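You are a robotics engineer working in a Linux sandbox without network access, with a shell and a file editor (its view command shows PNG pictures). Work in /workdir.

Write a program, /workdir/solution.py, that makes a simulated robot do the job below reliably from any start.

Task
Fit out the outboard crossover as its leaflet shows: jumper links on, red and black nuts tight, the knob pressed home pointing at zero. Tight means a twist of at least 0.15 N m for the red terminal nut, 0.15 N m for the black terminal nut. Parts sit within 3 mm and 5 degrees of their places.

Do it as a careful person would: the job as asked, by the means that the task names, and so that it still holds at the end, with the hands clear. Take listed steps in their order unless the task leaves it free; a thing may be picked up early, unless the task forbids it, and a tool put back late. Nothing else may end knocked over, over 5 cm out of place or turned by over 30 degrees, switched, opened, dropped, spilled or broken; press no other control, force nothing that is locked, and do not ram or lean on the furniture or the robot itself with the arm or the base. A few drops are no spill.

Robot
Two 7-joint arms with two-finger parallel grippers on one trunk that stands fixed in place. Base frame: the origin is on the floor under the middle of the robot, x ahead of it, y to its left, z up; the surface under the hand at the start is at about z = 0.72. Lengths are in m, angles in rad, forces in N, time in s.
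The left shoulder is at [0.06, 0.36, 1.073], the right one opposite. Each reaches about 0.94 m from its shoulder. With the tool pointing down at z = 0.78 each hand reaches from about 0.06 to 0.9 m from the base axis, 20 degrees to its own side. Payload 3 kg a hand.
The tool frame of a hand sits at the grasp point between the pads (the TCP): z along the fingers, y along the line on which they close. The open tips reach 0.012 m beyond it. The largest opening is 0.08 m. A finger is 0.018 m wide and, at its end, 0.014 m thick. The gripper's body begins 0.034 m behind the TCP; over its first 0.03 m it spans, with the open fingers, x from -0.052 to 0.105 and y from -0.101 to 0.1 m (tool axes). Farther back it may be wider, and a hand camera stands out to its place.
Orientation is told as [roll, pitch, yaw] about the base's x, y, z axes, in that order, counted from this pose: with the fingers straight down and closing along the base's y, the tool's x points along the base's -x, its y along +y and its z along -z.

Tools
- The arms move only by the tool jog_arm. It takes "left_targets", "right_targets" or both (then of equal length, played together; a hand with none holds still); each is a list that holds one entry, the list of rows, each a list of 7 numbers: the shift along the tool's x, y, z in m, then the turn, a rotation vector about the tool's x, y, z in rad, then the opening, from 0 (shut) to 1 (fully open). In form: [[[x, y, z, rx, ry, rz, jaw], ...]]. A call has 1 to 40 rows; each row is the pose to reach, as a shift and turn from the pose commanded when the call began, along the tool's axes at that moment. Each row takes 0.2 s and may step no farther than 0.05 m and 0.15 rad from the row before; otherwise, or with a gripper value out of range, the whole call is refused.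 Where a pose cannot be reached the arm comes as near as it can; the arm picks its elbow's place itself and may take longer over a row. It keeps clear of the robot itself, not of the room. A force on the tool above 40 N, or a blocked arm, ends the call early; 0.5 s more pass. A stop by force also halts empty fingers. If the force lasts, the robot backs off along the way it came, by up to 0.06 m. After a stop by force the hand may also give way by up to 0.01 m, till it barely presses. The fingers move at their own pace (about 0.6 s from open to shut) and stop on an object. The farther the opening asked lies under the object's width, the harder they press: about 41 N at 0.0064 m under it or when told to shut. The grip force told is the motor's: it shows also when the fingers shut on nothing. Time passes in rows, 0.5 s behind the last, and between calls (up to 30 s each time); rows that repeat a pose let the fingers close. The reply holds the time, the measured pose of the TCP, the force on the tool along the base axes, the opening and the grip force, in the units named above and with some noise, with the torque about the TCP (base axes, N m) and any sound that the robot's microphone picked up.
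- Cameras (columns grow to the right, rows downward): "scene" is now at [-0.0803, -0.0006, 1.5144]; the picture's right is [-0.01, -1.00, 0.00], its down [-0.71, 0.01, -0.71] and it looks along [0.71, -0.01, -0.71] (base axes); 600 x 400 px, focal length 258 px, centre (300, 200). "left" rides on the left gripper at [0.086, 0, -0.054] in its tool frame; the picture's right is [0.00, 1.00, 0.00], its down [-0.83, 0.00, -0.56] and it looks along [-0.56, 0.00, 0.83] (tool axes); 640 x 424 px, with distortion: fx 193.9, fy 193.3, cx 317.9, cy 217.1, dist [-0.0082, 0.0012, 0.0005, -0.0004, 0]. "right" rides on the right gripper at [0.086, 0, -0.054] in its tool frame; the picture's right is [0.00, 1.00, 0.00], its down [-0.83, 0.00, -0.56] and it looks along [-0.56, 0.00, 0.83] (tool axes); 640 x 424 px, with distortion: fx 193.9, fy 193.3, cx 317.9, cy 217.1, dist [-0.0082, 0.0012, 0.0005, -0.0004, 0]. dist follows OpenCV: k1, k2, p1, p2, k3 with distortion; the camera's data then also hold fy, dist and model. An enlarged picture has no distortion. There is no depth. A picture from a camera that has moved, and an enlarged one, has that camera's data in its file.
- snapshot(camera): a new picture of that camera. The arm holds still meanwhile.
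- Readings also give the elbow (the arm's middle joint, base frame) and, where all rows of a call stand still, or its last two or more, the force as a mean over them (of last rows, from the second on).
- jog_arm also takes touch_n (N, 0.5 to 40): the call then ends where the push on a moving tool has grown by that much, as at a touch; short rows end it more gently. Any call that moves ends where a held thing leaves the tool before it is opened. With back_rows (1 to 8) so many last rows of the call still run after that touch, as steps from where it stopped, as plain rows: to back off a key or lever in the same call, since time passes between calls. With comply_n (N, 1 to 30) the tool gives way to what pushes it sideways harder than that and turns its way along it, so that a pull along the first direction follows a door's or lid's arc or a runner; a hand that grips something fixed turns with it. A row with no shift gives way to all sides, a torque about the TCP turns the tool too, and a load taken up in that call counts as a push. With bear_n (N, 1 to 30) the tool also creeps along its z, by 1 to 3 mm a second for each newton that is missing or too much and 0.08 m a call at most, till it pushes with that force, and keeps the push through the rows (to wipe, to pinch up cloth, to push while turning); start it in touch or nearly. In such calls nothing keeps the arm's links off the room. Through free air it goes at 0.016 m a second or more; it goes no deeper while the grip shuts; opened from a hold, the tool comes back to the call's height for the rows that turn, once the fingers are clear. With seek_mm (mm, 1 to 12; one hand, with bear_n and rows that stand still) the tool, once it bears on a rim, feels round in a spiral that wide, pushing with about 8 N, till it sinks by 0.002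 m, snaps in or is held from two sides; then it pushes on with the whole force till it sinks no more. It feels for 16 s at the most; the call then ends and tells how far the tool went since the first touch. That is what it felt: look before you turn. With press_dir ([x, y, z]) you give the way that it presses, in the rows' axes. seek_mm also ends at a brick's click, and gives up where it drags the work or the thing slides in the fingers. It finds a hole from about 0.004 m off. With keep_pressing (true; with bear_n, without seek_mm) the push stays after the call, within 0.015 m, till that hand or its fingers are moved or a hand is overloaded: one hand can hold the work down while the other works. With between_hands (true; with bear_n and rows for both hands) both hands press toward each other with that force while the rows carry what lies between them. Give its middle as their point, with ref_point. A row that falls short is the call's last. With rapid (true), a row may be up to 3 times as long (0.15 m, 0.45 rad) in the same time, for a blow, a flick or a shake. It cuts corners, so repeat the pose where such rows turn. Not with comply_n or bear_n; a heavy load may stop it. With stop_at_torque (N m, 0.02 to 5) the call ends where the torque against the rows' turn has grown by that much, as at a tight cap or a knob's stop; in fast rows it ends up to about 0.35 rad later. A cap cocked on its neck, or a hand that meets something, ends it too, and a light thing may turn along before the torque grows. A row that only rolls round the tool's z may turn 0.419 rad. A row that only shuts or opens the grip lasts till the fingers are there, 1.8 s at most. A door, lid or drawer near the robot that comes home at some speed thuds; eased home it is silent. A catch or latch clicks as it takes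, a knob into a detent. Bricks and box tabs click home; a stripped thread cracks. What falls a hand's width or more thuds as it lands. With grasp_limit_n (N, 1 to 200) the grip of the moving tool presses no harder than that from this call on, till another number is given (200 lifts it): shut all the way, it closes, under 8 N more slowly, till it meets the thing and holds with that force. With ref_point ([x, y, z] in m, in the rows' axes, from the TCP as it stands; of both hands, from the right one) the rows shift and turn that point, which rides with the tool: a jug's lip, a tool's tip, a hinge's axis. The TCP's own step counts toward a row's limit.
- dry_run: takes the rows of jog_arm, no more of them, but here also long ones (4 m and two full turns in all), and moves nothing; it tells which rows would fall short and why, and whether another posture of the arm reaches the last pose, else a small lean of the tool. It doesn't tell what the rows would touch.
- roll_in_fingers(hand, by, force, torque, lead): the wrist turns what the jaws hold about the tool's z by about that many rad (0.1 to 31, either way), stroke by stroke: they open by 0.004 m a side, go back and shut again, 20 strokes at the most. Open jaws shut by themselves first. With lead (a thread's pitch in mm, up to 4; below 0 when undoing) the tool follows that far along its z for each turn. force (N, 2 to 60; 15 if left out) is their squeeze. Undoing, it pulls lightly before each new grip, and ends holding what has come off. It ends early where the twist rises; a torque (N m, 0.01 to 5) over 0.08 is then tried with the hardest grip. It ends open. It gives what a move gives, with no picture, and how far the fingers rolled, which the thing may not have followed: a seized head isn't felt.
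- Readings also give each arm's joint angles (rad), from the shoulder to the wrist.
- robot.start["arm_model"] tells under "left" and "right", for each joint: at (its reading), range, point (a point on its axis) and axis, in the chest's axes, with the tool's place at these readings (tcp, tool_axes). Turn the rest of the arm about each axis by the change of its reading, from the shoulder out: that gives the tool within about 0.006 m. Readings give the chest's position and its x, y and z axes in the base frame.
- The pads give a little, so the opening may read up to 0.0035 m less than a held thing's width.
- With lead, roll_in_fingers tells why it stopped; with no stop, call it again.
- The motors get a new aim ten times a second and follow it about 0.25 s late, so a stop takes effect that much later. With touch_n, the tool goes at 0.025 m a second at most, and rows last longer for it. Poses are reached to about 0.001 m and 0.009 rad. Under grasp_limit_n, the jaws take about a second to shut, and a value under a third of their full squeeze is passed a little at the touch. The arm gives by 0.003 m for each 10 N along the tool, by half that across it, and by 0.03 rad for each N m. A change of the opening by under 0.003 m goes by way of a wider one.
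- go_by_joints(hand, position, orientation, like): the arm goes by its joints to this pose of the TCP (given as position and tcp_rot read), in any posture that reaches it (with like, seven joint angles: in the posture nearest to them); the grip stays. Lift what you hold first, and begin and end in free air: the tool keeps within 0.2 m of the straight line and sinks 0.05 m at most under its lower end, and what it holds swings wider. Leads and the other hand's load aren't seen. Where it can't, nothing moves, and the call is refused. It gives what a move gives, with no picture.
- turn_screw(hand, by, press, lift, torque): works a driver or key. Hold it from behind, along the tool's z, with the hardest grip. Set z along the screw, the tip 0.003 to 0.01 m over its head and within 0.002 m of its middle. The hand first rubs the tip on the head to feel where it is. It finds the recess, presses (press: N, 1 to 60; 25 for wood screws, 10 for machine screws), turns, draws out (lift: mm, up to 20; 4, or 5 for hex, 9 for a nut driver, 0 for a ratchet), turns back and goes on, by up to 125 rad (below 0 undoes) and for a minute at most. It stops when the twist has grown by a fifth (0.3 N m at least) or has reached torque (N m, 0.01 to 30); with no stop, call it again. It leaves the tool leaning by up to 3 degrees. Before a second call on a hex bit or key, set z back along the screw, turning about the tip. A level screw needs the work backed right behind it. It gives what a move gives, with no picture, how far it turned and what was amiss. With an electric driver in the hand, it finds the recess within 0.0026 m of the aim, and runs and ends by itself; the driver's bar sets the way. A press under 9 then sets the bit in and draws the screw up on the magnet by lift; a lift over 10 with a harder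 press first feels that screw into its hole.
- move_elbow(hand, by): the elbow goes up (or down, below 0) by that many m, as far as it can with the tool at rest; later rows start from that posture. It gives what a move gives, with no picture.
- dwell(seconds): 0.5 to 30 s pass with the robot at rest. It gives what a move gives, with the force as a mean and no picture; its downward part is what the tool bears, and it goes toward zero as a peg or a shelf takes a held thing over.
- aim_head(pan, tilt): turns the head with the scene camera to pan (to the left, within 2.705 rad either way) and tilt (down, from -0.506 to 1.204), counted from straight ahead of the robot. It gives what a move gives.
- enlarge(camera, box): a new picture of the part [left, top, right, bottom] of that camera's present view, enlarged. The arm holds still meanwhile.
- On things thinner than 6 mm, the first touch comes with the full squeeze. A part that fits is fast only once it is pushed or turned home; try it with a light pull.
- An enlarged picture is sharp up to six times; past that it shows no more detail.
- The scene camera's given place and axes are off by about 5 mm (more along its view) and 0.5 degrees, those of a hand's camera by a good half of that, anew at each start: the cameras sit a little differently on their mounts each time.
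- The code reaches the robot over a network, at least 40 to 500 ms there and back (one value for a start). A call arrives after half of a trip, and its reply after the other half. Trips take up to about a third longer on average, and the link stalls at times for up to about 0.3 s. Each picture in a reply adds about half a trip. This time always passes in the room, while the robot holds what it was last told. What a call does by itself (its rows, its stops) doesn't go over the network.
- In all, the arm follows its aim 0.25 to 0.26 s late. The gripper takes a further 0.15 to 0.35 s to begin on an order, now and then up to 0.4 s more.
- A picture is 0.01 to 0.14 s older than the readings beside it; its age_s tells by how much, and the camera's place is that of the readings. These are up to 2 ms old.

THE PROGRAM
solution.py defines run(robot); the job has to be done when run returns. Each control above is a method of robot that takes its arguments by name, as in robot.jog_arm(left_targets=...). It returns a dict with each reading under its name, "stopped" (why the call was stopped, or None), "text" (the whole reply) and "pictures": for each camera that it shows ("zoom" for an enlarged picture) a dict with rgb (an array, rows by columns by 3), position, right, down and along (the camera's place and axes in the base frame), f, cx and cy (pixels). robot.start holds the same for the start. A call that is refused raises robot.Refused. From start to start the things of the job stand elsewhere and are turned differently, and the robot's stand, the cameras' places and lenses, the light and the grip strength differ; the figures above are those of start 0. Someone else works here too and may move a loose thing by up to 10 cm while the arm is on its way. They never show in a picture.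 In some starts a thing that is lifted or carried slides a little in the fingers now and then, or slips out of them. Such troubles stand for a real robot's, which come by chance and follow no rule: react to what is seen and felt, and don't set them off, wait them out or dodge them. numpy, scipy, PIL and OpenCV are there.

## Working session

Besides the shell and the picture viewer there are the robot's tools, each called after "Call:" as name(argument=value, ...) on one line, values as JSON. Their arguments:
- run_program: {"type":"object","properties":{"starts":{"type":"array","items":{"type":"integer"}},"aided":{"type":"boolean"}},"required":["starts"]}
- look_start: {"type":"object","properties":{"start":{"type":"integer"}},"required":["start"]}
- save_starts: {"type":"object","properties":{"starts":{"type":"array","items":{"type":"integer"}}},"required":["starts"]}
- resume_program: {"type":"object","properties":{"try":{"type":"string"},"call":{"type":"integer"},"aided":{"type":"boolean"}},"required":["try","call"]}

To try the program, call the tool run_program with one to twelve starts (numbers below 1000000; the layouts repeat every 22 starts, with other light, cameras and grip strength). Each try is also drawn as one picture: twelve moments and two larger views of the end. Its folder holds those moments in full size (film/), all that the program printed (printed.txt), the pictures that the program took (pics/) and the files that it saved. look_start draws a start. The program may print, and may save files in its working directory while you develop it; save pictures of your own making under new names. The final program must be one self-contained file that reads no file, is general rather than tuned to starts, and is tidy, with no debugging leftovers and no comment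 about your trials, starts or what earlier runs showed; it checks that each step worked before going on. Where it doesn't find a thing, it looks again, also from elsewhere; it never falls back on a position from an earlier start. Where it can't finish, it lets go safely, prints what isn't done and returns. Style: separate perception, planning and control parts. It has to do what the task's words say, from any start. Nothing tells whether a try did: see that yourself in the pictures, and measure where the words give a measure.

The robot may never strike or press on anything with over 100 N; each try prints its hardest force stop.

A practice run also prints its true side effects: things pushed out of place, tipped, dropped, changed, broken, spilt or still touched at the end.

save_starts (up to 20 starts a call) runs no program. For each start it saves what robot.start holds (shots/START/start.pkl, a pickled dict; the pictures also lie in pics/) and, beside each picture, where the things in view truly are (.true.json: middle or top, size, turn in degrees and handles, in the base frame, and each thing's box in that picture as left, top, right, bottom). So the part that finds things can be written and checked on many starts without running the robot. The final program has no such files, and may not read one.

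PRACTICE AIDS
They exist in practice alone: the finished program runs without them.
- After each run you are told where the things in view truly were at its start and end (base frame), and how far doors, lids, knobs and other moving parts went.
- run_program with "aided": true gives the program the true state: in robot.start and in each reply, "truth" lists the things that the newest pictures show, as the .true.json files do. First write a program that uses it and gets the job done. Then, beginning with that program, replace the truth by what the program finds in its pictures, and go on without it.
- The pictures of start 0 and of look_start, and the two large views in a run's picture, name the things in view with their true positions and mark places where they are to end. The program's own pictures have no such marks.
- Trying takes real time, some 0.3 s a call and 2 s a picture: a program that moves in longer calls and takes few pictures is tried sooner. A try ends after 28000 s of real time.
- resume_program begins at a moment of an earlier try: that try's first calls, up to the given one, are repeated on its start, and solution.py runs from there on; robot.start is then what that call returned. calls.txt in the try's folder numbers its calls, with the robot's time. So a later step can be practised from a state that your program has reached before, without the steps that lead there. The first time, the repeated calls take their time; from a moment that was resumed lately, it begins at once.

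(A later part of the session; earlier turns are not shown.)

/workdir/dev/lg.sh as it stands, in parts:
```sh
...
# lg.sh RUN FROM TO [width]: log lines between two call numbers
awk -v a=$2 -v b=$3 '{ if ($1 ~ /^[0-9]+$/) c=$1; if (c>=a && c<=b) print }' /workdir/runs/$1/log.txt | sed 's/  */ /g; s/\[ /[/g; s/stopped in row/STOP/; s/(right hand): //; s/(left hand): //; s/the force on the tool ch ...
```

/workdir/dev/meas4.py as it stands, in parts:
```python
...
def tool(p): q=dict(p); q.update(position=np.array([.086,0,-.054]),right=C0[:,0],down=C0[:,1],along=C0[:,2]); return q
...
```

```bash
cd /workdir; for s in 0 1 2 3 4 5 6 7 8 9 11 12; do echo "== $s"; awk '/^> slide_box/{f=1} /^> (examine|read_scene|move_part|pick_up)/{f=0} f' runs/014_start$s/log.txt | grep -E "^> slide|grasp_limit|fit box|STOP|stopped| n(1[0-9]|[2-9][0-9]) .*g[1-9][0-9]" | sed -e "s/{'grasp_limit_n': 200}//" -e 's/stopped in row/ROW/' -e 's/(.* hand): the held thing left the tool.*/LEFT/' | cut -c1-130; grep "plan_action.* None shift" runs/014_start$s/log.txt | cut -c1-150; done
```

```text
== 0
> slide_box ['left', ''] call 43 real 66
    fit box pic46 s0.90 n461 [810.8 126.2 778. ] yaw -70.4 tilt 0.0
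  53 t94 l n1  p[808.9 132.4 801.3] y-1.23 l0.004 gap65.3 g41 F[2.1, 0.3, 0.0] T-0.03  
  54 t97 l n17  p[742.7 122.6 800.5] y-1.23 l0.002 gap0.1 g32 F[0.0, 0.1, -0.1] T0.0 ROW 11 LEFT
PRINT Trying again: the box would not slide: ROW 11 LEFT
> slide_box ['left', ''] call 64 real 90
    fit box pic67 s0.93 n435 [751.  119.4 778. ] yaw -44.9 tilt 0.0
  73 t129 l n1  p[746.8 123.5 800.9] y-0.78 l0.004 gap65.4 g41 F[-0.5, -0.2, 0.2] T-0.01  
  74 t133 l n13  p[660.3 109.7 801.2] y-0.77 l-0.002 gap7.5 g41 F[5.9, 7.6, 0.2] T0.07  
    fit box pic80 s0.12 n56 [671.2 104.3 778. ] yaw -44.9 tilt 0.0
    fit box pic83 s0.50 n273 [660.3  78.7 778. ] yaw 166.0 tilt 0.0
    fit box pic83 s0.93 n495 [660.4  78.7 778. ] yaw -14.0 tilt 0.0
    = plan_action left None shift [-0.12 -0.02  0.  ] at [0.8083 0.1317 0.801 ] y-1.23 l0 w0.0658
    = plan_action left None shift [-0.09 -0.02  0.  ] at [0.7475 0.1238 0.801 ] y-0.78 l0 w0.0658
== 1
> slide_box ['left', ''] call 16 real 30
    fit box pic19 s0.90 n546 [742.2  12.9 778. ] yaw 175.1 tilt 0.0
  26 t41 l n1  p[748.6  12.3 800.9] y-0.09 l-0.002 gap65.3 g30 F[1.2, -1.8, 0.6] T0.02  
  27 t43 l n11  p[713.4   2.4 802.3] y-0.09 l-0.002 gap15.4 g0 F[0.0, -0.2, -0.1] T0.0 ROW 7 LEFT
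PRINT Trying again: the box would not slide: ROW 7 LEFT
> slide_box ['left', ''] call 35 real 49
    fit box pic38 s0.92 n556 [731.3  11.  778. ] yaw 174.9 tilt 0.0
  44 t66 l n1  p[736.9  10.  801.2] y-0.09 l0.000 gap65.8 g30 F[0.3, -0.2, -0.1] T-0.05  
  45 t68 l n9  p[698.6  -3.7 800.5] y-0.09 l-0.009 gap15.3 g0 F[0.2, -0.1, -0.3] T0.05 ROW 7 LEFT
PRINT Trying again: the box would not slide: ROW 7 LEFT
> slide_box ['left', ''] call 55 real 68
    fit box pic58 s0.90 n543 [716.    6.4 778. ] yaw 175.2 tilt 0.0
  63 t93 l n1  p[721.9   5.8 801. ] y-0.08 l-0.002 gap65.6 g30 F[0.6, -2.0, 0.2] T0.0  
  64 t95 l n8  p[689.3   7.9 801.9] y-0.08 l0.003 gap21.7 g0 F[0.4, 0.0, 0.8] T-0.01 ROW 6 LEFT
PRINT Trying again: the box would not slide: ROW 6 LEFT
> slide_box ['left', ''] call 74 real 85
    fit box pic77 s0.92 n554 [703.7   8.8 778. ] yaw 174.1 tilt 0.0
  83 t121 l n1  p[710.    8.1 801.4] y-0.10 l-0.005 gap65.4 g30 F[0.8, -0.3, 0.5] T-0.06  
    fit box pic90 s0.90 n535 [684.3  -5.6 778. ] yaw 176.8 tilt 0.0
> slide_box ['left', ''] call 112 real 113
    fit box pic115 s0.92 n507 [684.3  -5.6 778. ] yaw 176.7 tilt 0.0
  121 t173 l n1  p[690.2  -6.1 801.7] y-0.06 l0.004 gap65.5 g30 F[0.4, -2.3, -0.7] T0.01  
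    fit box pic128 s0.91 n543 [680.2  -4.5 778. ] yaw 176.5 tilt 0.0
    = plan_action left None shift [-0.08 -0.01  0.  ] at [0.753  0.0113 0.801 ] y-0.09 l0 w0.0658
    = plan_action left None shift [-0.07 -0.02  0.  ] at [0.7485 0.0124 0.801 ] y-0.09 l0 w0.0658
    = plan_action left None shift [-0.06 -0.02  0.  ] at [0.7368 0.0103 0.801 ] y-0.10 l0 w0.0658
    = plan_action left None shift [-0.05  0.    0.  ] at [0.7215 0.0057 0.801 ] y-0.09 l0 w0.0658
    = plan_action left None shift [-0.03 -0.02  0.  ] at [0.7093 0.0081 0.801 ] y-0.11 l0 w0.0658
    = plan_action left None shift [-0.01  0.    0.  ] at [ 0.6896 -0.0061  0.801 ] y-0.06 l0 w0.0658
== 2
> slide_box ['left', ''] call 41 real 62
    fit box pic44 s0.86 n443 [706.6  41.2 778. ] yaw 179.3 tilt 0.0
  50 t70 l n1  p[712.7  41.2 800.5] y-0.01 l0.002 gap65.5 g30 F[-0.4, 0.5, -0.2] T0.04  
  51 t72 l n8  p[680.6  27.4 801.8] y-0.01 l-0.003 gap0.0 g0 F[-0.9, 0.2, 0.0] T-0.01 ROW 6 LEFT
PRINT Trying again: the box would not slide: ROW 6 LEFT
> slide_box ['left', ''] call 61 real 79
    fit box pic64 s0.87 n448 [698.3  37.2 778. ] yaw 179.6 tilt 0.0
  69 t95 l n1  p[704.7  37.  801.1] y-0.01 l-0.002 gap65.4 g29 F[0.0, -0.3, 0.3] T0.09  
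  70 t97 l n7  p[671.5  19.5 800.6] y-0.01 l-0.003 gap15.4 g0 F[-0.3, 0.3, 0.2] T-0.02 ROW 7 LEFT
PRINT Trying again: the box would not slide: ROW 7 LEFT
> slide_box ['left', ''] call 80 real 95
    fit box pic83 s0.86 n437 [689.9  31.9 778. ] yaw 180.0 tilt 0.0
  86 t118 l n1  p[696.6  31.7 800.9] y-0.00 l-0.002 gap65.8 g30 F[0.1, 0.6, -1.0] T-0.01  
  87 t120 l n7  p[666.5  32.5 801. ] y0.00 l-0.003 gap55.5 g0 F[0.9, 0.0, -0.1] T0.01 ROW 6 LEFT
PRINT Trying again: the box would not slide: ROW 6 LEFT
> slide_box ['left', ''] call 97 real 110
    fit box pic100 s0.82 n424 [682.1  33.1 778. ] yaw 179.8 tilt 0.0
  104 t142 l n1  p[688.3  32.8 801.1] y-0.00 l-0.007 gap65.3 g29 F[0.0, -0.4, 0.5] T0.05  
    fit box pic111 s0.82 n424 [658.1  34.5 778. ] yaw 179.2 tilt 0.0
    = plan_action left None shift [-0.05 -0.02  0.  ] at [0.7126 0.0412 0.801 ] y-0.01 l0 w0.0658
    = plan_action left None shift [-0.04 -0.02  0.  ] at [0.7018 0.0368 0.801 ] y-0.01 l0 w0.0658
    = plan_action left None shift [-0.04  0.    0.  ] at [0.6936 0.0318 0.801 ] y-0.01 l0 w0.0658
    = plan_action left None shift [-0.03  0.    0.  ] at [0.6854 0.0327 0.801 ] y-0.01 l0 w0.0658
== 3
> slide_box ['left', ''] call 17 real 30
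    fit box pic20 s0.91 n542 [793.8 101.2 778. ] yaw 178.4 tilt 0.0
  27 t39 l n1  p[800.4 100.7 801.3] y-0.03 l0.003 gap65.5 g31 F[0.3, 0.5, 0.7] T0.0  
  28 t41 l n13  p[746.5 100.6 800.7] y-0.02 l-0.002 gap0.0 g22 F[-1.5, -0.3, -1.3] T0.06 ROW 9 LEFT
PRINT Trying again: the box would not slide: ROW 9 LEFT
> slide_box ['left', ''] call 38 real 50
    fit box pic41 s0.92 n554 [761.3 102.9 778. ] yaw 177.3 tilt 0.0
  47 t65 l n1  p[767.8 102.5 800.6] y-0.05 l-0.002 gap65.4 g31 F[0.8, 0.1, -0.3] T-0.05  
  48 t67 l n9  p[720.3 103.7 801. ] y-0.05 l0.001 gap15.3 g0 F[-0.8, 0.4, -0.4] T-0.03 ROW 8 LEFT
PRINT Trying again: the box would not slide: ROW 8 LEFT
> slide_box ['left', ''] call 108 real 111
    fit box pic111 s0.89 n390 [737.  104.9 778. ] yaw 177.4 tilt 0.0
  115 t147 l n1  p[743.3 104.5 800.8] y-0.04 l0.004 gap65.3 g31 F[0.8, -2.9, -0.1] T-0.01  
    fit box pic122 s0.91 n394 [711.8  98.8 778. ] yaw 177.3 tilt 0.0
    = plan_action left None shift [-0.09 -0.01  0.  ] at [0.8021 0.1058 0.801 ] y-0.02 l0 w0.0658
    = plan_action left None shift [-0.09  0.    0.  ] at [0.7998 0.1009 0.801 ] y-0.03 l0 w0.0658
    = plan_action left None shift [-0.06  0.    0.  ] at [0.7683 0.1025 0.801 ] y-0.03 l0 w0.0658
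    = plan_action left None shift [-0.03 -0.01  0.  ] at [0.7432 0.1047 0.801 ] y-0.04 l0 w0.0658
== 4
> slide_box ['right', ''] call 16 real 25
    fit box pic19 s0.83 n468 [781.1  11.6 778. ] yaw -163.4 tilt 0.0
  22 t36 r n1  p[786.4  13.2 800.8] y0.29 l-0.152 gap65.6 g38 F[0.6, 0.8, -1.2] T0.03  
  23 t39 r n14  p[696.1  -4.6 806.2] y0.29 l-0.162 gap15.4 g0 F[-0.5, -0.6, 0.1] T-0.02 ROW 14 LEFT
PRINT Trying again: the box would not slide: ROW 14 LEFT
> slide_box ['right', ''] call 31 real 49
    fit box pic34 s0.84 n503 [712.4  -2.4 778. ] yaw -163.1 tilt 0.0
  40 t64 r n1  p[717.8  -1.  800.8] y0.29 l-0.005 gap65.5 g39 F[0.2, -0.4, 0.1] T0.05  
    fit box pic46 s0.83 n494 [681.2  -9.8 778. ] yaw -161.5 tilt 0.0
    fit box pic53 s0.23 n140 [681.3 -10.8 778. ] yaw 17.9 tilt 0.0
    fit box pic53 s0.57 n333 [682.3 -10.8 778. ] yaw -161.8 tilt 0.0
    fit box pic50 s0.89 n1578 [680.7  -9.9 778. ] yaw -161.5 tilt 0.0
    = plan_action right None shift [-0.1  -0.02  0.  ] at [0.7857 0.0201 0.8018] y0.30 l-0.15 w0.0658
    = plan_action right None shift [-0.1  -0.02  0.  ] at [0.7859 0.013  0.8018] y0.29 l-0.15 w0.0658
    = plan_action right None shift [-0.04 -0.01  0.  ] at [ 0.718  -0.0015  0.801 ] y0.30 l0 w0.0658
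== 5
> slide_box ['left', ''] call 16 real 30
    fit box pic19 s0.90 n547 [725.3  35.2 778. ] yaw -8.9 tilt 0.0
  25 t42 l n1  p[719.3  35.9 800.7] y-0.15 l0.002 gap65.6 g27 F[0.3, 0.6, 0.2] T0.02  
    fit box pic32 s0.90 n543 [718.4  35.8 778. ] yaw -8.6 tilt 0.0
> slide_box ['left', ''] call 32 real 45
    fit box pic35 s0.90 n545 [718.7  35.7 778. ] yaw -8.6 tilt 0.0
  42 t66 l n1  p[712.7  36.5 801.4] y-0.15 l-0.005 gap65.2 g26 F[0.0, -2.3, -0.7] T0.06  
    fit box pic49 s0.88 n536 [712.8  42.  778. ] yaw -10.5 tilt 0.0
    = plan_action left None shift [-0.02  0.    0.  ] at [0.7121 0.0296 0.801 ] y-0.16 l0 w0.0658
    = plan_action left None shift [-0.02  0.    0.  ] at [0.7192 0.0361 0.801 ] y-0.16 l0 w0.0658
    = plan_action left None shift [-0.01  0.01  0.  ] at [0.7124 0.0368 0.801 ] y-0.15 l0 w0.0658
== 6
> slide_box ['left', ''] call 71 real 88
    fit box pic74 s0.43 n226 [789.3  29.  778. ] yaw -93.8 tilt 0.0
    fit box pic77 s0.49 n261 [788.7  28.3 778. ] yaw 87.2 tilt 0.0
    fit box pic77 s0.83 n446 [788.8  28.2 778. ] yaw -92.8 tilt 0.0
> slide_box ['left', ''] call 98 real 113
    fit box pic101 s0.90 n464 [788.9  28.2 778. ] yaw -92.7 tilt 0.0
  107 t170 l n1  p[761.5  66.8 801.1] y-0.05 l0.000 gap69.5 g44 F[0.7, 0.4, -0.9] T-0.02  
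  108 t174 l n15  p[673.    9.5 799.8] y-0.05 l0.002 gap7.4 g44 F[4.6, 4.5, 0.0] T-0.03  
    fit box pic113 s0.17 n87 [695.7 -38.2 778. ] yaw -93.7 tilt 0.0
    fit box pic116 s0.50 n263 [736.7 -26.7 778. ] yaw 127.2 tilt 0.0
    fit box pic116 s0.87 n468 [736.8 -26.8 778. ] yaw -52.8 tilt 0.0
> slide_box ['right', ''] call 579 real 678
    fit box pic582 s0.50 n101 [737.7 -29.  778. ] yaw -56.7 tilt 0.0
    fit box pic585 s0.86 n230 [738.8 -26.4 778. ] yaw 122.1 tilt 0.0
    fit box pic585 s0.86 n263 [738.8 -26.4 778. ] yaw -57.9 tilt 0.0
> slide_box ['right', ''] call 591 real 687
    fit box pic595 s0.49 n94 [737.7 -29.4 778. ] yaw -57.1 tilt 0.0
    fit box pic598 s0.86 n233 [738.3 -26.  778. ] yaw 122.2 tilt 0.0
    fit box pic598 s0.85 n246 [738.3 -26.1 778. ] yaw -57.9 tilt 0.0
> slide_box ['right', ''] call 604 real 696
    fit box pic607 s0.56 n114 [737.4 -29.  778. ] yaw -57.1 tilt 0.0
  612 t1025 r n1  p[733.6 -23.6 800.9] y0.59 l0.002 gap15.5 g44 F[-1.5, 2.4, -0.2] T0.46  
  613 t1028 r n10  p[668.8 -26.4 801. ] y0.57 l-0.007 gap15.4 g44 F[11.8, -1.2, 0.1] T0.27  
    fit box pic619 s0.61 n130 [673. -32. 778.] yaw -59.8 tilt 0.0
    = plan_action left None shift [-0.09 -0.06  0.  ] at [0.7652 0.0648 0.801 ] y-0.11 l0 w0.06989999999999999
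    = plan_action left None shift [-0.09 -0.06  0.  ] at [0.7615 0.0663 0.801 ] y-0.04 l0 w0.06989999999999999
    = plan_action right None shift [-0.07  0.    0.  ] at [ 0.7342 -0.023   0.801 ] y0.64 l0 w0.016
    = plan_action right None shift [-0.07  0.    0.  ] at [ 0.7342 -0.023   0.801 ] y0.64 l0 w0.016
    = plan_action right None shift [-0.07  0.    0.  ] at [ 0.7343 -0.0231  0.801 ] y0.64 l0 w0.016
== 7
> slide_box ['left', ''] call 567 real 705
    fit box pic570 s0.93 n244 [554.5 157.3 778. ] yaw 78.9 tilt 0.0
  578 t1040 l n1  p[553.8 151.1 800.9] y-0.19 l0.005 gap15.6 g40 F[1.4, 2.3, -0.2] T0.05  
    fit box pic585 s0.90 n232 [559.3 152.4 778. ] yaw 79.6 tilt 0.0
> slide_box ['left', ''] call 585 real 718
    fit box pic588 s0.91 n238 [559.5 152.6 778. ] yaw 79.6 tilt 0.0
  595 t1063 l n1  p[558.2 146.5 801.4] y-0.18 l0.000 gap15.5 g39 F[-0.9, 1.6, 0.5] T-0.06  
    fit box pic602 s0.91 n249 [559.6 147.7 778. ] yaw 79.7 tilt 0.0
> slide_box ['left', ''] call 602 real 731
    fit box pic605 s0.93 n240 [559.7 147.6 778. ] yaw 79.8 tilt 0.0
  610 t1085 l n1  p[558.5 141.6 800.7] y-0.18 l0.005 gap15.4 g39 F[-1.6, -1.0, 0.2] T-0.04  
    fit box pic617 s0.93 n247 [560.4 145.2 778. ] yaw 80.0 tilt 0.0
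> slide_box ['left', ''] call 617 real 745
    fit box pic620 s0.94 n248 [560.8 145.  778. ] yaw 80.0 tilt 0.0
  624 t1105 l n1  p[559.8 138.7 801.1] y-0.17 l0.001 gap15.4 g39 F[-0.1, -0.7, 0.2] T0.04  
    fit box pic631 s0.93 n252 [560.9 142.2 778. ] yaw 80.0 tilt 0.0
    = plan_action left None shift [ 0.01 -0.01  0.  ] at [0.5537 0.1515 0.801 ] y-0.20 l0 w0.016
    = plan_action left None shift [ 0.   -0.01  0.  ] at [0.5582 0.1464 0.801 ] y-0.18 l0 w0.016
    = plan_action left None shift [ 0.   -0.01  0.  ] at [0.5586 0.1417 0.801 ] y-0.18 l0 w0.016
    = plan_action left None shift [ 0.   -0.01  0.  ] at [0.5594 0.1392 0.801 ] y-0.17 l0 w0.016
== 8
> slide_box ['right', ''] call 54 real 71
    fit box pic57 s0.94 n471 [779.4 -43.9 778. ] yaw -7.4 tilt 0.0
  62 t92 r n1  p[773.3 -43.  800.7] y-0.13 l0.005 gap65.4 g41 F[-0.6, -0.1, 0.1] T-0.01  
    fit box pic68 s0.94 n481 [728.  -46.8 778. ] yaw -5.8 tilt 0.0
    = plan_action right None shift [-0.06  0.    0.  ] at [ 0.7732 -0.0427  0.801 ] y-0.12 l0 w0.0658
    = plan_action right None shift [-0.06  0.    0.  ] at [ 0.7732 -0.0433  0.801 ] y-0.13 l0 w0.0658
== 9
> slide_box ['right', ''] call 16 real 29
    fit box pic19 s0.83 n466 [770.  -77.9 778. ] yaw 163.6 tilt 0.0
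  28 t46 r n1  p[774.9 -79.3 801.2] y-0.29 l0.003 gap65.5 g26 F[0.5, 0.3, 0.3] T0.0  
  29 t48 r n10  p[733.  -78.8 801.7] y-0.29 l0.000 gap0.2 g19 F[0.6, 0.8, 0.1] T-0.04 ROW 7 LEFT
PRINT Trying again: the box would not slide: ROW 7 LEFT
> slide_box ['right', ''] call 40 real 52
    fit box pic44 s0.83 n468 [748.6 -81.  778. ] yaw 164.8 tilt 0.0
  51 t79 r n1  p[754.6 -82.3 801.2] y-0.27 l-0.004 gap65.4 g26 F[-0.7, 0.3, -0.5] T-0.01  
    fit box pic58 s0.81 n456 [705.2 -83.7 778. ] yaw 165.7 tilt 0.0
    = plan_action right None shift [-0.07  0.    0.  ] at [ 0.7728 -0.0806  0.801 ] y-0.29 l0 w0.0658
    = plan_action right None shift [-0.07  0.    0.  ] at [ 0.7757 -0.0795  0.801 ] y-0.29 l0 w0.0658
    = plan_action right None shift [-0.05  0.    0.  ] at [ 0.7545 -0.0822  0.801 ] y-0.27 l0 w0.0658
== 11
> slide_box ['right', ''] call 68 real 91
    fit box pic71 s0.86 n423 [804.7 -47.7 778. ] yaw -13.4 tilt 0.0
  78 t120 r n1  p[761.8 -67.3 800.9] y1.34 l0.007 gap69.6 g19 F[-0.2, -0.2, 0.1] T0.05  
  79 t121 r n19  p[754.  -95.  800.2] y1.34 l0.002 gap19.4 g0 F[0.2, -0.2, 0.4] T0.04 ROW 6 LEFT
PRINT Trying again: the box would not slide: ROW 6 LEFT
> slide_box ['right', ''] call 89 real 108
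    fit box pic92 s0.88 n429 [801.  -51.4 778. ] yaw -12.4 tilt 0.0
  97 t147 r n1  p[758.5 -71.9 801.6] y1.36 l0.002 gap69.6 g20 F[0.4, 0.0, -0.6] T-0.05  
  98 t148 r n16  p[ 747.6 -102.7  801.7] y1.35 l-0.005 gap18.9 g0 F[-0.6, -0.5, -0.2] T-0.03 ROW 6 LEFT
PRINT Trying again: the box would not slide: ROW 6 LEFT
> slide_box ['right', ''] call 108 real 125
    fit box pic111 s0.89 n437 [795.2 -57.3 778. ] yaw -10.7 tilt 0.0
  119 t177 r n1  p[789.7 -56.5 801.5] y-0.18 l0.004 gap65.5 g20 F[0.2, -0.2, 0.4] T0.02  
  120 t180 r n17  p[ 764.1 -158.1  799.6] y-0.19 l-0.004 gap0.2 g15 F[-0.5, 0.1, 0.3] T-0.01 ROW 15 LEFT
PRINT Trying again: the box would not slide: ROW 15 LEFT
> slide_box ['right', ''] call 130 real 142
    fit box pic133 s0.92 n472 [ 768.6 -150.1  778. ] yaw 17.5 tilt 0.0
  137 t202 r n1  p[ 763.1 -151.8  800.9] y0.31 l-0.000 gap65.6 g20 F[0.0, 0.0, 0.5] T-0.01  
    fit box pic144 s0.17 n82 [ 754.2 -182.2  778. ] yaw 17.9 tilt 0.0
    fit box pic147 s0.89 n479 [ 762.8 -196.   778. ] yaw 32.3 tilt 0.0
    fit box pic147 s0.52 n283 [ 762.7 -196.   778. ] yaw -147.7 tilt 0.0
    = plan_action right None shift [-0.04 -0.13  0.  ] at [ 0.7618 -0.0673  0.801 ] y1.34 l0 w0.06989999999999999
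    = plan_action right None shift [-0.04 -0.11  0.  ] at [ 0.7582 -0.0719  0.801 ] y1.35 l0 w0.06989999999999999
    = plan_action right None shift [-0.03 -0.12  0.  ] at [ 0.789  -0.0567  0.801 ] y-0.19 l0 w0.0658
    = plan_action right None shift [-0.02 -0.03  0.  ] at [ 0.7631 -0.1521  0.801 ] y0.30 l0 w0.0658
== 12
> slide_box ['left', ''] call 16 real 31
    fit box pic19 s0.83 n494 [787.4  45.9 778. ] yaw 114.5 tilt 0.0
  24 t43 l n1  p[789.4  41.2 802.1] y-1.15 l-0.147 gap65.2 g37 F[0.2, 0.3, 0.7] T0.04  
  25 t46 l n13  p[703.1  43.2 801. ] y-1.13 l-0.154 gap65.2 g37 F[9.0, 1.0, 0.6] T0.15  
    fit box pic30 s0.84 n499 [701.   46.4 778. ] yaw 116.7 tilt 0.0
    = plan_action left None shift [-0.09  0.01  0.  ] at [0.7956 0.0479 0.8018] y-1.15 l-0.15 w0.0658
    = plan_action left None shift [-0.09  0.    0.  ] at [0.7897 0.0411 0.8018] y-1.14 l-0.15 w0.0658
```

```bash
cd /workdir; cat > dev/lg.sh <<'E'
#!/bin/bash
# lg.sh RUN FROM TO [width]
awk -v a=$2 -v b=$3 '/^  [0-9]+ t/{n=$1} /^> .* call [0-9]+/{for(i=1;i<=NF;i++) if($i=="call") n=$(i+1)} n>=a && n<=b' /workdir/runs/$1/log.txt | sed -e "s/'grasp_limit_n'/gl/; s/'stop_at_torque'/sat/; s/'touch_n'/tn/; s/stopped in row/STOP/; s/(left hand): //; s/(right hand): //; s/; the commanded pose is now the measured one\.*//; s/the push on the tool.*/touch/; s/the torque against.*/torque/" -e 's/  */ /g' | cut -c1-${4:-170}
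E
echo START0; dev/lg.sh 014_start0 84 112; echo START1; dev/lg.sh 014_start1 91 103; dev/lg.sh 014_start1 129 230 | grep -v "fit box\|^>.*read_scene"
```

```text
START0
 84 t151 l n9 p[796.9 286.5 837.4] y0.20 l0.005 gap80.2 g0 F[-0.2, 0.3, -0.5] T-0.01 
 fit link pic86 s0.99 n275 [799.4 289.8 720. ] yaw -79.8 tilt 0.0
 = plan_action left jumper link shift None at [0.7994 0.2898 0.7365] y0.18 l0 w0.016
> pick_up ['left', 'jumper link'] call 86 real 114
 87 t155 l n4 p[798.9 291. 767.2] y0.18 l0.002 gap31.9 g0 F[-0.3, 0.3, 0.9] T0.03 
 88 t156 l n2 p[799.1 289.6 766.2] y0.18 l0.002 gap31.9 g0 F[0.8, -0.5, -1.1] T0.0 
 89 t159 l n9 {tn: 5.0} p[800. 290.3 735.6] y0.18 l-0.004 gap31.9 g0 F[0.2, -0.2, 0.0] T-0.01 
 90 t160 l n2 p[799.3 288.9 736.6] y0.19 l0.002 gap31.9 g0 F[0.1, -0.3, -0.2] T-0.02 
 91 t162 l n2 p[799.2 290.1 736.6] y0.18 l0.002 gap31.9 g0 F[0.2, 0.0, -0.4] T-0.03 
 92 t163 l n1 {gl: 200} p[799.1 290. 736.5] y0.18 l-0.005 gap15.4 g41 F[-0.4, 0.5, -0.8] T0.0 
> put_on ['left', 'the link on the black posts'] call 92 real 118
> aim ['left', 'the link on the black posts'] call 92 real 118
 93 t165 l n18 p[787.9 274.2 838.9] y0.26 l-0.002 gap0.2 g32 F[-0.8, -0.3, 0.0] T-0.01 STOP 8 the held thing left the tool 
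PRINT Trying again: the jumper link slipped out of the fingers.
> recover [] call 93 real 119
> survey [] call 93 real 119
 94 t169 l n15 p[ 380.1 330.3 1130.2] y0.00 l0.000 gap0.2 g32 F[0.0, -1.0, -0.1] T0.03 
> read_scene [] call 99 real 123
 fit box picS s0.48 n259 [662.4 79.6 778. ] yaw 166.0 tilt 0.0
 fit box picS s0.77 n424 [662.2 79.8 778. ] yaw -13.9 tilt 0.0
 = read_scene box [662.2 79.8 778. ] yaw -13.9 tilt 0.0 leaflet [976.9 31.9 720. ] yaw -14.0 tilt 0.0 brass[0.796 0.29 ] red[ 0.754 -0.027] red[ 0.687 -0.152] black[ 0.81
 = plan_action left jumper link shift None at [0.7961 0.2895 0.7365] y0.24 l0 w0.016
> examine ['left', 'jumper link'] call 99 real 124
 100 t178 l n15 p[796.9 287.7 838.8] y0.24 l0.002 gap0.2 g32 F[0.0, -1.1, 0.2] T0.02 
 fit link pic102 s1.00 n272 [799.1 291.2 720. ] yaw -76.8 tilt 0.0
 = plan_action left jumper link shift None at [0.7991 0.2912 0.7365] y0.23 l0 w0.016
> pick_up ['left', 'jumper link'] call 102 real 127
 103 t182 l n4 p[798.1 290.6 765.2] y0.24 l0.002 gap31.9 g0 F[0.4, -0.6, 0.1] T-0.01 
 104 t183 l n2 p[799.5 291.8 766.1] y0.23 l-0.005 gap31.9 g0 F[0.1, -1.1, 0.2] T0.02 
 105 t184 l n2 p[798.7 291.7 767.2] y0.23 l0.002 gap31.9 g0 F[-0.9, 0.5, 0.2] T0.03 
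 106 t186 l n2 p[799.4 291.6 766.2] y0.23 l0.002 gap31.9 g0 F[0.0, 0.3, 0.1] T0.05 
 107 t189 l n9 {tn: 5.0} p[799.5 291.8 736.8] y0.23 l0.002 gap31.9 g0 F[0.2, -0.8, -0.3] T-0.01 
 108 t190 l n2 p[799.7 290.9 736.9] y0.23 l-0.007 gap31.9 g0 F[0.0, 0.3, 0.3] T-0.01 
 109 t191 l n2 p[798.5 290.8 737. ] y0.24 l0.003 gap31.9 g0 F[1.0, -0.5, 0.7] T-0.02 
 110 t193 l n2 p[799.4 291.2 735.8] y0.23 l0.002 gap31.9 g0 F[0.0, 0.5, 0.8] T0.01 
 111 t194 l n2 p[798.7 291.2 736.8] y0.23 l0.002 gap31.9 g0 F[-0.3, 0.1, 0.7] T0.0 
 112 t196 l n1 {gl: 200} p[798.4 292.3 736.9] y0.23 l0.002 gap15.3 g41 F[0.3, 0.4, -0.8] T-0.01 
> put_on ['left', 'the link on the black posts'] call 112 real 134
> aim ['left', 'the link on the black posts'] call 112 real 134
START1
 91 t132 l n10 p[736.5 283.6 837.7] y-0.34 l0.000 gap79.9 g0 F[-0.5, 0.1, 0.4] T0.0 
 fit link pic93 s0.99 n256 [738.9 278.7 720. ] yaw -112.6 tilt 0.0
 = plan_action left jumper link shift None at [0.7389 0.2787 0.7365] y-0.40 l0 w0.016
> pick_up ['left', 'jumper link'] call 93 real 98
 94 t135 l n4 p[739.7 278.8 766.5] y-0.39 l0.002 gap31.7 g0 F[0.9, -0.5, 0.6] T-0.03 
 95 t136 l n2 p[738.3 279.1 767.6] y-0.40 l-0.004 gap31.7 g0 F[0.6, 0.3, 1.1] T0.0 
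 96 t137 l n2 p[738.6 278.8 766. ] y-0.40 l-0.004 gap31.7 g0 F[0.1, -0.4, -0.6] T0.02 
 97 t140 l n9 {tn: 5.0} p[738.8 277.4 735.2] y-0.40 l0.003 gap31.7 g0 F[-0.8, 0.1, -0.3] T-0.03 
 98 t141 l n2 p[738.8 279.1 735.9] y-0.40 l0.003 gap31.7 g0 F[0.0, 1.1, -0.8] T0.0 
 99 t142 l n2 p[738.9 279. 737.2] y-0.40 l0.003 gap31.7 g0 F[0.6, 0.3, 0.3] T-0.04 
 100 t143 l n2 p[738.9 278.8 736.2] y-0.39 l-0.003 gap31.7 g0 F[-0.5, -0.3, -0.3] T0.02 
 101 t144 l n1 {gl: 200} p[738.7 278.8 736.1] y-0.39 l-0.003 gap15.5 g30 F[-0.5, -0.6, -0.4] T-0.01 
> put_on ['left', 'the link on the red posts'] call 101 real 102
> aim ['left', 'the link on the red posts'] call 101 real 102
 102 t147 l n19 p[747. 126. 839.1] y-1.04 l0.003 gap0.0 g23 F[-1.2, 0.0, 0.5] T0.02 STOP 13 the held thing left the tool thud
PRINT Trying again: the jumper link slipped out of the fingers.
> recover [] call 102 real 104
> survey [] call 102 real 104
 103 t151 l n15 p[ 378.7 331.8 1127.8] y0.01 l0.002 gap0.0 g24 F[0.4, 0.5, -0.4] T0.02 
 129 t185 l n11 p[746. 181.4 838.2] y-1.70 l-0.002 gap80.1 g0 F[0.5, -0.6, -0.5] T0.01 
 fit link pic131 s0.90 n254 [748.8 176.8 720. ] yaw -98.9 tilt 0.0
 = plan_action left jumper link shift None at [0.7425 0.2248 0.7365] y-0.60 l0 w0.016
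> examine ['left', 'jumper link'] call 131 real 126
 132 t189 l n11 p[742.1 222.7 837.6] y-0.60 l0.002 gap80.1 g0 F[-0.1, 0.8, 0.2] T0.02 
 fit link pic134 s0.97 n253 [742.5 224.9 720. ] yaw -124.2 tilt 0.0
 = plan_action left jumper link shift None at [0.7425 0.2249 0.7365] y-0.60 l0 w0.016
> pick_up ['left', 'jumper link'] call 134 real 128
 135 t193 l n4 p[740.3 226.2 767.9] y-0.60 l-0.002 gap31.7 g0 F[0.1, -0.7, 0.1] T0.0 
 136 t194 l n2 p[742.7 224.7 766.2] y-0.60 l0.002 gap31.7 g0 F[0.6, -0.3, 0.0] T0.0 
 137 t196 l n9 {tn: 5.0} p[745. 224.6 735.6] y-0.60 l0.002 gap31.7 g0 F[-0.3, -0.2, -0.3] T0.01 
 138 t197 l n2 p[742. 224.8 735.9] y-0.60 l-0.005 gap31.7 g0 F[-0.6, 0.5, -0.6] T0.0 
 139 t198 l n2 p[742.8 225.2 737.4] y-0.60 l0.002 gap31.7 g0 F[0.3, -0.8, -0.6] T-0.02 
 140 t199 l n2 p[742.1 224.2 736.1] y-0.60 l0.002 gap31.7 g0 F[-0.5, 1.1, 0.3] T0.0 
 141 t200 l n2 p[742. 225.5 735.8] y-0.60 l-0.002 gap31.7 g0 F[0.2, 0.0, -0.4] T0.0 
 142 t201 l n1 {gl: 200} p[742. 225.5 735.9] y-0.60 l-0.003 gap0.2 g24 F[-0.5, 0.4, 0.1] T-0.01 
 143 t203 l n3 p[742. 225.5 735.9] y-0.60 l-0.003 gap0.2 g23 F[-0.5, 0.5, 0.4] T-0.01 
PRINT Trying again: the fingers stopped at 0 mm instead of 16 mm.
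> recover [] call 143 real 134
 144 t204 l n1 p[742. 225.5 735.9] y-0.60 l-0.003 gap9.9 g0 F[-1.0, 0.6, 0.7] T0.04 
 145 t205 l n4 p[743. 223.7 838.4] y-0.60 l-0.003 gap9.9 g0 F[1.0, -0.2, 0.4] T0.01 
> survey [] call 145 real 135
 146 t209 l n14 p[ 381.3 331.4 1130.3] y-0.00 l-0.004 gap9.9 g0 F[-0.2, 0.1, -0.2] T-0.02 
 = read_scene box [679.3 -4.5 778. ] yaw 176.1 tilt 0.0 leaflet [936.4 -21.1 720. ] yaw -4.0 tilt 0.0 brass[0.745 0.18 ] brass[0.719 0.29 ] red[ 0.852 -0.123] red[ 0.729 
 = plan_action left jumper link shift None at [0.7188 0.2899 0.7365] y-0.54 l0 w0.016
> examine ['left', 'jumper link'] call 151 real 140
 152 t214 l n14 p[713.6 288.2 837.3] y-0.54 l0.003 gap9.9 g0 F[0.4, 0.1, 0.3] T0.0 
 153 t215 l n2 p[719.3 290.3 838.5] y-0.53 l0.007 gap9.9 g0 F[0.4, -0.1, 0.2] T-0.01 
 fit link pic155 s0.98 n257 [719.3 284.5 720. ] yaw -123.7 tilt 0.0
 = plan_action left jumper link shift None at [0.7193 0.2845 0.7365] y-0.59 l0 w0.016
> pick_up ['left', 'jumper link'] call 155 real 142
 156 t218 l n4 p[720.5 285.3 764.9] y-0.59 l-0.002 gap32.1 g0 F[-0.3, 0.5, 0.3] T0.0 
 157 t219 l n2 p[719.6 285.4 767. ] y-0.59 l-0.002 gap32.1 g0 F[0.6, 0.4, -0.1] T0.01 
 158 t220 l n2 p[718.5 284.5 767.1] y-0.59 l-0.002 gap32.1 g0 F[0.2, -0.4, 0.6] T0.0 
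 159 t221 l n2 p[719.5 284.2 765.8] y-0.59 l-0.002 gap32.1 g0 F[0.8, -0.3, -0.6] T0.01 
 160 t224 l n9 {tn: 5.0} p[719.3 284.5 736.9] y-0.59 l0.005 gap32.1 g0 F[-0.3, 0.0, -0.2] T-0.01 
 161 t225 l n1 {gl: 200} p[719.3 284.5 736.9] y-0.59 l0.005 gap15.6 g30 F[0.0, -0.1, -0.1] T0.01 
> put_on ['left', 'the link on the red posts'] call 161 real 146
> aim ['left', 'the link on the red posts'] call 161 real 146
 162 t230 l n19 p[748.9 -9.3 825.6] y-1.63 l-0.005 gap15.6 g31 F[0.8, 0.7, -0.1] T0.02 
 fit link pic166 s0.92 n133 [749. -10.1 807.3] yaw 176.4 tilt 0.8
 = measure_held [-0.6 0. 18.7] yaw -90.0 tilt 0.5 from [-0. 0. 16.5] yaw -90.0 tilt 0.0
 167 t234 l n3 p[747.2 -7.8 821.1] y-1.63 l0.003 gap15.6 g30 F[-0.9, -0.2, -0.9] T0.0 
 168 t234 l n2 p[748. -8.4 821. ] y-1.63 l0.003 gap15.6 g30 F[0.4, 0.5, -0.1] T-0.02 
 169 t236 l n2 p[748.2 -8.1 820.1] y-1.64 l0.004 gap15.6 g30 F[0.4, 0.1, -0.5] T-0.02 
 170 t237 l n2 p[748.2 -8. 820.6] y-1.63 l-0.005 gap15.6 g30 F[-0.1, 0.3, -0.3] T0.0 
 171 t238 l n2 p[748.1 -9. 820.2] y-1.64 l0.004 gap15.6 g30 F[0.0, -1.1, 0.1] T0.01 
 172 t240 l n12 {tn: 5.0} p[748.4 -9.8 802.1] y-1.63 l0.003 gap15.6 g30 F[0.5, -0.4, -0.2] T-0.01 STOP 11 the force on the tool changed by as much as was asked; the comma
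> make_fast ['left', 'the link on the red posts'] call 172 real 159
 173 t242 l n1 p[748.5 -9.7 802.1] y-1.63 l0.003 gap25.4 g0 F[-0.4, -0.1, 0.7] T0.05 
 174 t243 l n4 p[748.8 -7.9 838.2] y-1.64 l0.004 gap25.4 g0 F[0.4, -0.4, 0.0] T-0.05 
> inspect ['left', 'the link on the red posts'] call 174 real 161
 175 t244 l n3 p[747.7 -9.8 849.1] y-1.64 l-0.005 gap25.4 g0 F[0.4, 0.8, 0.2] T0.01 
 fit link pic179 s0.87 n167 [748.5 -9.1 784.8] yaw 176.4 tilt 1.2
 = measure_on_site [-68.4 0.2 6.8] yaw -0.0 tilt 1.2
PRINT Done: the link on the red posts.
 = plan_action left jumper link shift None at [0.7449 0.1798 0.7365] y-0.13 l0 w0.016
> examine ['left', 'jumper link'] call 179 real 164
 180 t251 l n14 p[744.2 180.1 838.1] y-0.12 l-0.007 gap25.4 g0 F[-0.6, -0.4, -0.2] T0.01 
 fit link pic182 s0.99 n256 [748.7 177. 720. ] yaw -98.9 tilt 0.0
 = plan_action left jumper link shift None at [0.7487 0.177 0.7365] y-0.16 l0 w0.016
> pick_up ['left', 'jumper link'] call 182 real 166
 183 t254 l n4 p[746.7 176.9 765.4] y-0.16 l-0.000 gap31.7 g0 F[-0.2, 1.4, 0.1] T0.02 
 184 t254 l n2 p[749.2 176.1 766.4] y-0.15 l0.000 gap31.7 g0 F[0.8, 0.2, 0.6] T0.02 
 185 t256 l n2 p[749.2 177.6 766.3] y-0.15 l0.000 gap31.7 g0 F[-0.7, 0.4, -0.4] T-0.03 
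 186 t258 l n9 {tn: 5.0} p[749.4 176.6 736.4] y-0.16 l0.002 gap31.7 g0 F[-0.7, -0.2, -0.9] T0.03 
 187 t259 l n2 p[749.5 177.6 737.8] y-0.16 l0.000 gap31.7 g0 F[0.0, -0.3, 0.3] T-0.01 
 188 t260 l n2 p[748.4 176.6 736.8] y-0.16 l0.000 gap31.7 g0 F[0.2, -0.7, 0.2] T0.0 
 189 t261 l n1 {gl: 200} p[748.3 176.5 736.7] y-0.16 l0.000 gap15.4 g30 F[0.2, -0.2, -1.2] T-0.02 
> put_on ['left', 'the link on the black posts'] call 189 real 170
> aim ['left', 'the link on the black posts'] call 189 real 170
 190 t265 l n19 p[710.4 65.4 836.6] y-1.06 l-0.004 gap0.0 g24 F[0.2, -0.7, -0.7] T0.01 STOP 14 the held thing left the tool thud
PRINT Trying again: the jumper link slipped out of the fingers.
> recover [] call 190 real 171
> survey [] call 190 real 171
 191 t268 l n16 p[ 382.6 331.7 1131.3] y0.00 l0.003 gap0.0 g23 F[-0.2, -0.1, 0.2] T-0.01 
 = read_scene box [679.2 -4.4 778. ] yaw 176.0 tilt 0.0 leaflet [936.4 -21.1 720. ] yaw -4.0 tilt 0.0 brass[0.731 0.134] red[ 0.852 -0.123] red[ 0.729 -0.26 ] black[ 0.79
 = plan_action left jumper link shift [0. 0.045 0. ] at [0.7307 0.1339 0.7365] y-2.06 l0 w0.02
> examine ['left', 'jumper link'] call 196 real 176
 197 t275 l n18 p[728.5 132.8 835.6] y-2.06 l0.005 gap0.0 g24 F[-0.1, 0.7, 0.2] T0.02 
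 fit link pic199 s0.95 n270 [732.9 129.5 720. ] yaw -120.6 tilt 0.0
 = plan_action left jumper link shift [0.03 0.045 0. ] at [0.7329 0.1295 0.7365] y-2.10 l0 w0.02
> move_part ['left', ''] call 199 real 178
> pick_up ['left', 'jumper link'] call 199 real 178
 200 t278 l n5 p[733.3 129.7 767.3] y-2.11 l0.000 gap36.0 g0 F[0.1, 0.3, -0.1] T-0.01 
 201 t279 l n2 p[733.5 129.8 766.3] y-2.10 l-0.000 gap36.0 g0 F[0.8, 0.5, 0.1] T-0.02 
 202 t281 l n9 {tn: 5.0} p[732.5 129.9 737.1] y-2.10 l-0.000 gap36.0 g0 F[0.6, -0.6, 0.9] T0.02 
 203 t282 l n2 p[732.5 129.9 736. ] y-2.10 l0.000 gap36.0 g0 F[-1.1, -0.4, 0.6] T0.0 
 204 t284 l n2 p[732.5 128.9 737.2] y-2.11 l-0.000 gap36.0 g0 F[0.4, -0.4, -0.1] T0.03 
 205 t284 l n2 p[732.4 130.1 735.8] y-2.10 l0.000 gap36.0 g0 F[-1.3, -0.6, 1.6] T0.02 
 206 t286 l n2 p[733.5 129.8 736.8] y-2.10 l0.000 gap36.0 g0 F[0.2, 0.6, 0.4] T0.0 
 207 t287 l n1 {gl: 200} p[733.4 129.6 736.3] y-2.10 l0.000 gap19.3 g30 F[0.1, -0.5, 0.6] T0.01 
 208 t289 l n6 p[763.8 173. 743.3] y-2.10 l0.000 gap19.3 g30 F[0.1, 0.0, -0.1] T-0.01 
> set_down ['left', ''] call 208 real 184
 209 t290 l n4 {tn: 3} p[763.4 174.9 736.4] y-2.10 l0.000 gap19.3 g30 F[0.3, -0.6, 0.3] T-0.04 STOP 4 the force on the tool changed by as much as was asked; the commanded
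 210 t291 l n1 p[763.3 174.8 736.4] y-2.10 l0.000 gap29.2 g0 F[-0.7, 0.8, -0.3] T0.01 
 211 t293 l n4 p[763.2 175.6 765.4] y-2.11 l0.000 gap29.2 g0 F[0.0, -0.7, 0.6] T-0.01 
 = plan_action left jumper link shift None at [0.7629 0.1745 0.7365] y-0.53 l0 w0.016
> examine ['left', 'jumper link'] call 211 real 186
 212 t297 l n17 p[762.9 173.8 839. ] y-0.54 l-0.002 gap29.2 g0 F[-0.1, 1.2, -0.5] T0.02 
 fit link pic214 s0.96 n250 [763.2 174.9 720. ] yaw -120.7 tilt 0.0
 = plan_action left jumper link shift None at [0.7632 0.1749 0.7365] y-0.54 l0 w0.016
> pick_up ['left', 'jumper link'] call 214 real 189
 215 t300 l n4 p[761.6 175.9 766.2] y-0.53 l0.002 gap32.2 g0 F[0.4, -0.9, 0.0] T-0.01 
 216 t301 l n2 p[763.7 174.5 766.3] y-0.54 l-0.002 gap32.2 g0 F[0.3, -0.4, -1.1] T-0.03 
 217 t303 l n9 {tn: 5.0} p[763.3 175.1 735.8] y-0.54 l-0.002 gap32.2 g0 F[0.9, -0.5, -0.2] T-0.02 
 218 t304 l n2 p[763.4 174.8 737.1] y-0.54 l-0.002 gap32.2 g0 F[0.8, -0.1, -0.2] T0.0 
 219 t306 l n1 {gl: 200} p[763.4 174.9 736.9] y-0.54 l-0.002 gap15.8 g30 F[0.0, 0.4, -0.3] T-0.01 
> put_on ['left', 'the link on the black posts'] call 219 real 192
> aim ['left', 'the link on the black posts'] call 219 real 192
 220 t307 l n16 p[761. 167.2 838.5] y-0.58 l0.002 gap0.0 g21 F[-0.7, -0.1, 0.4] T0.02 STOP 7 the held thing left the tool 
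PRINT Trying again: the jumper link slipped out of the fingers.
> recover [] call 220 real 193
> survey [] call 220 real 193
 221 t311 l n15 p[ 378.7 332.4 1129. ] y-0.00 l-0.004 gap0.0 g21 F[-0.3, 0.0, 0.2] T0.0 
 = read_scene box [679.2 -4.4 778. ] yaw 176.1 tilt 0.0 leaflet [936.4 -21.1 720. ] yaw -4.0 tilt 0.0 brass[0.777 0.197] red[ 0.852 -0.123] red[ 0.729 -0.261] black[ 0.79
 = plan_action left jumper link shift None at [0.7774 0.1966 0.7365] y-0.45 l0 w0.016
> examine ['left', 'jumper link'] call 226 real 198
 227 t317 l n15 p[779.9 196.2 836.1] y-0.45 l0.002 gap0.0 g21 F[-0.1, -0.1, -0.5] T-0.02 
 fit link pic229 s0.42 n116 [773.2 194.6 720. ] yaw -117.3 tilt 0.0
 fit link pic229 s0.43 n118 [773.2 194.6 720. ] yaw -117.3 tilt 0.0
PRINT Trying again: the jumper link is not where it was seen.
> recover [] call 229 real 201
> survey [] call 229 real 201
 230 t322 l n16 p[ 377.3 328.1 1133.1] y0.00 l0.002 gap0.0 g21 F[0.2, 0.6, -0.1] T-0.04 
```

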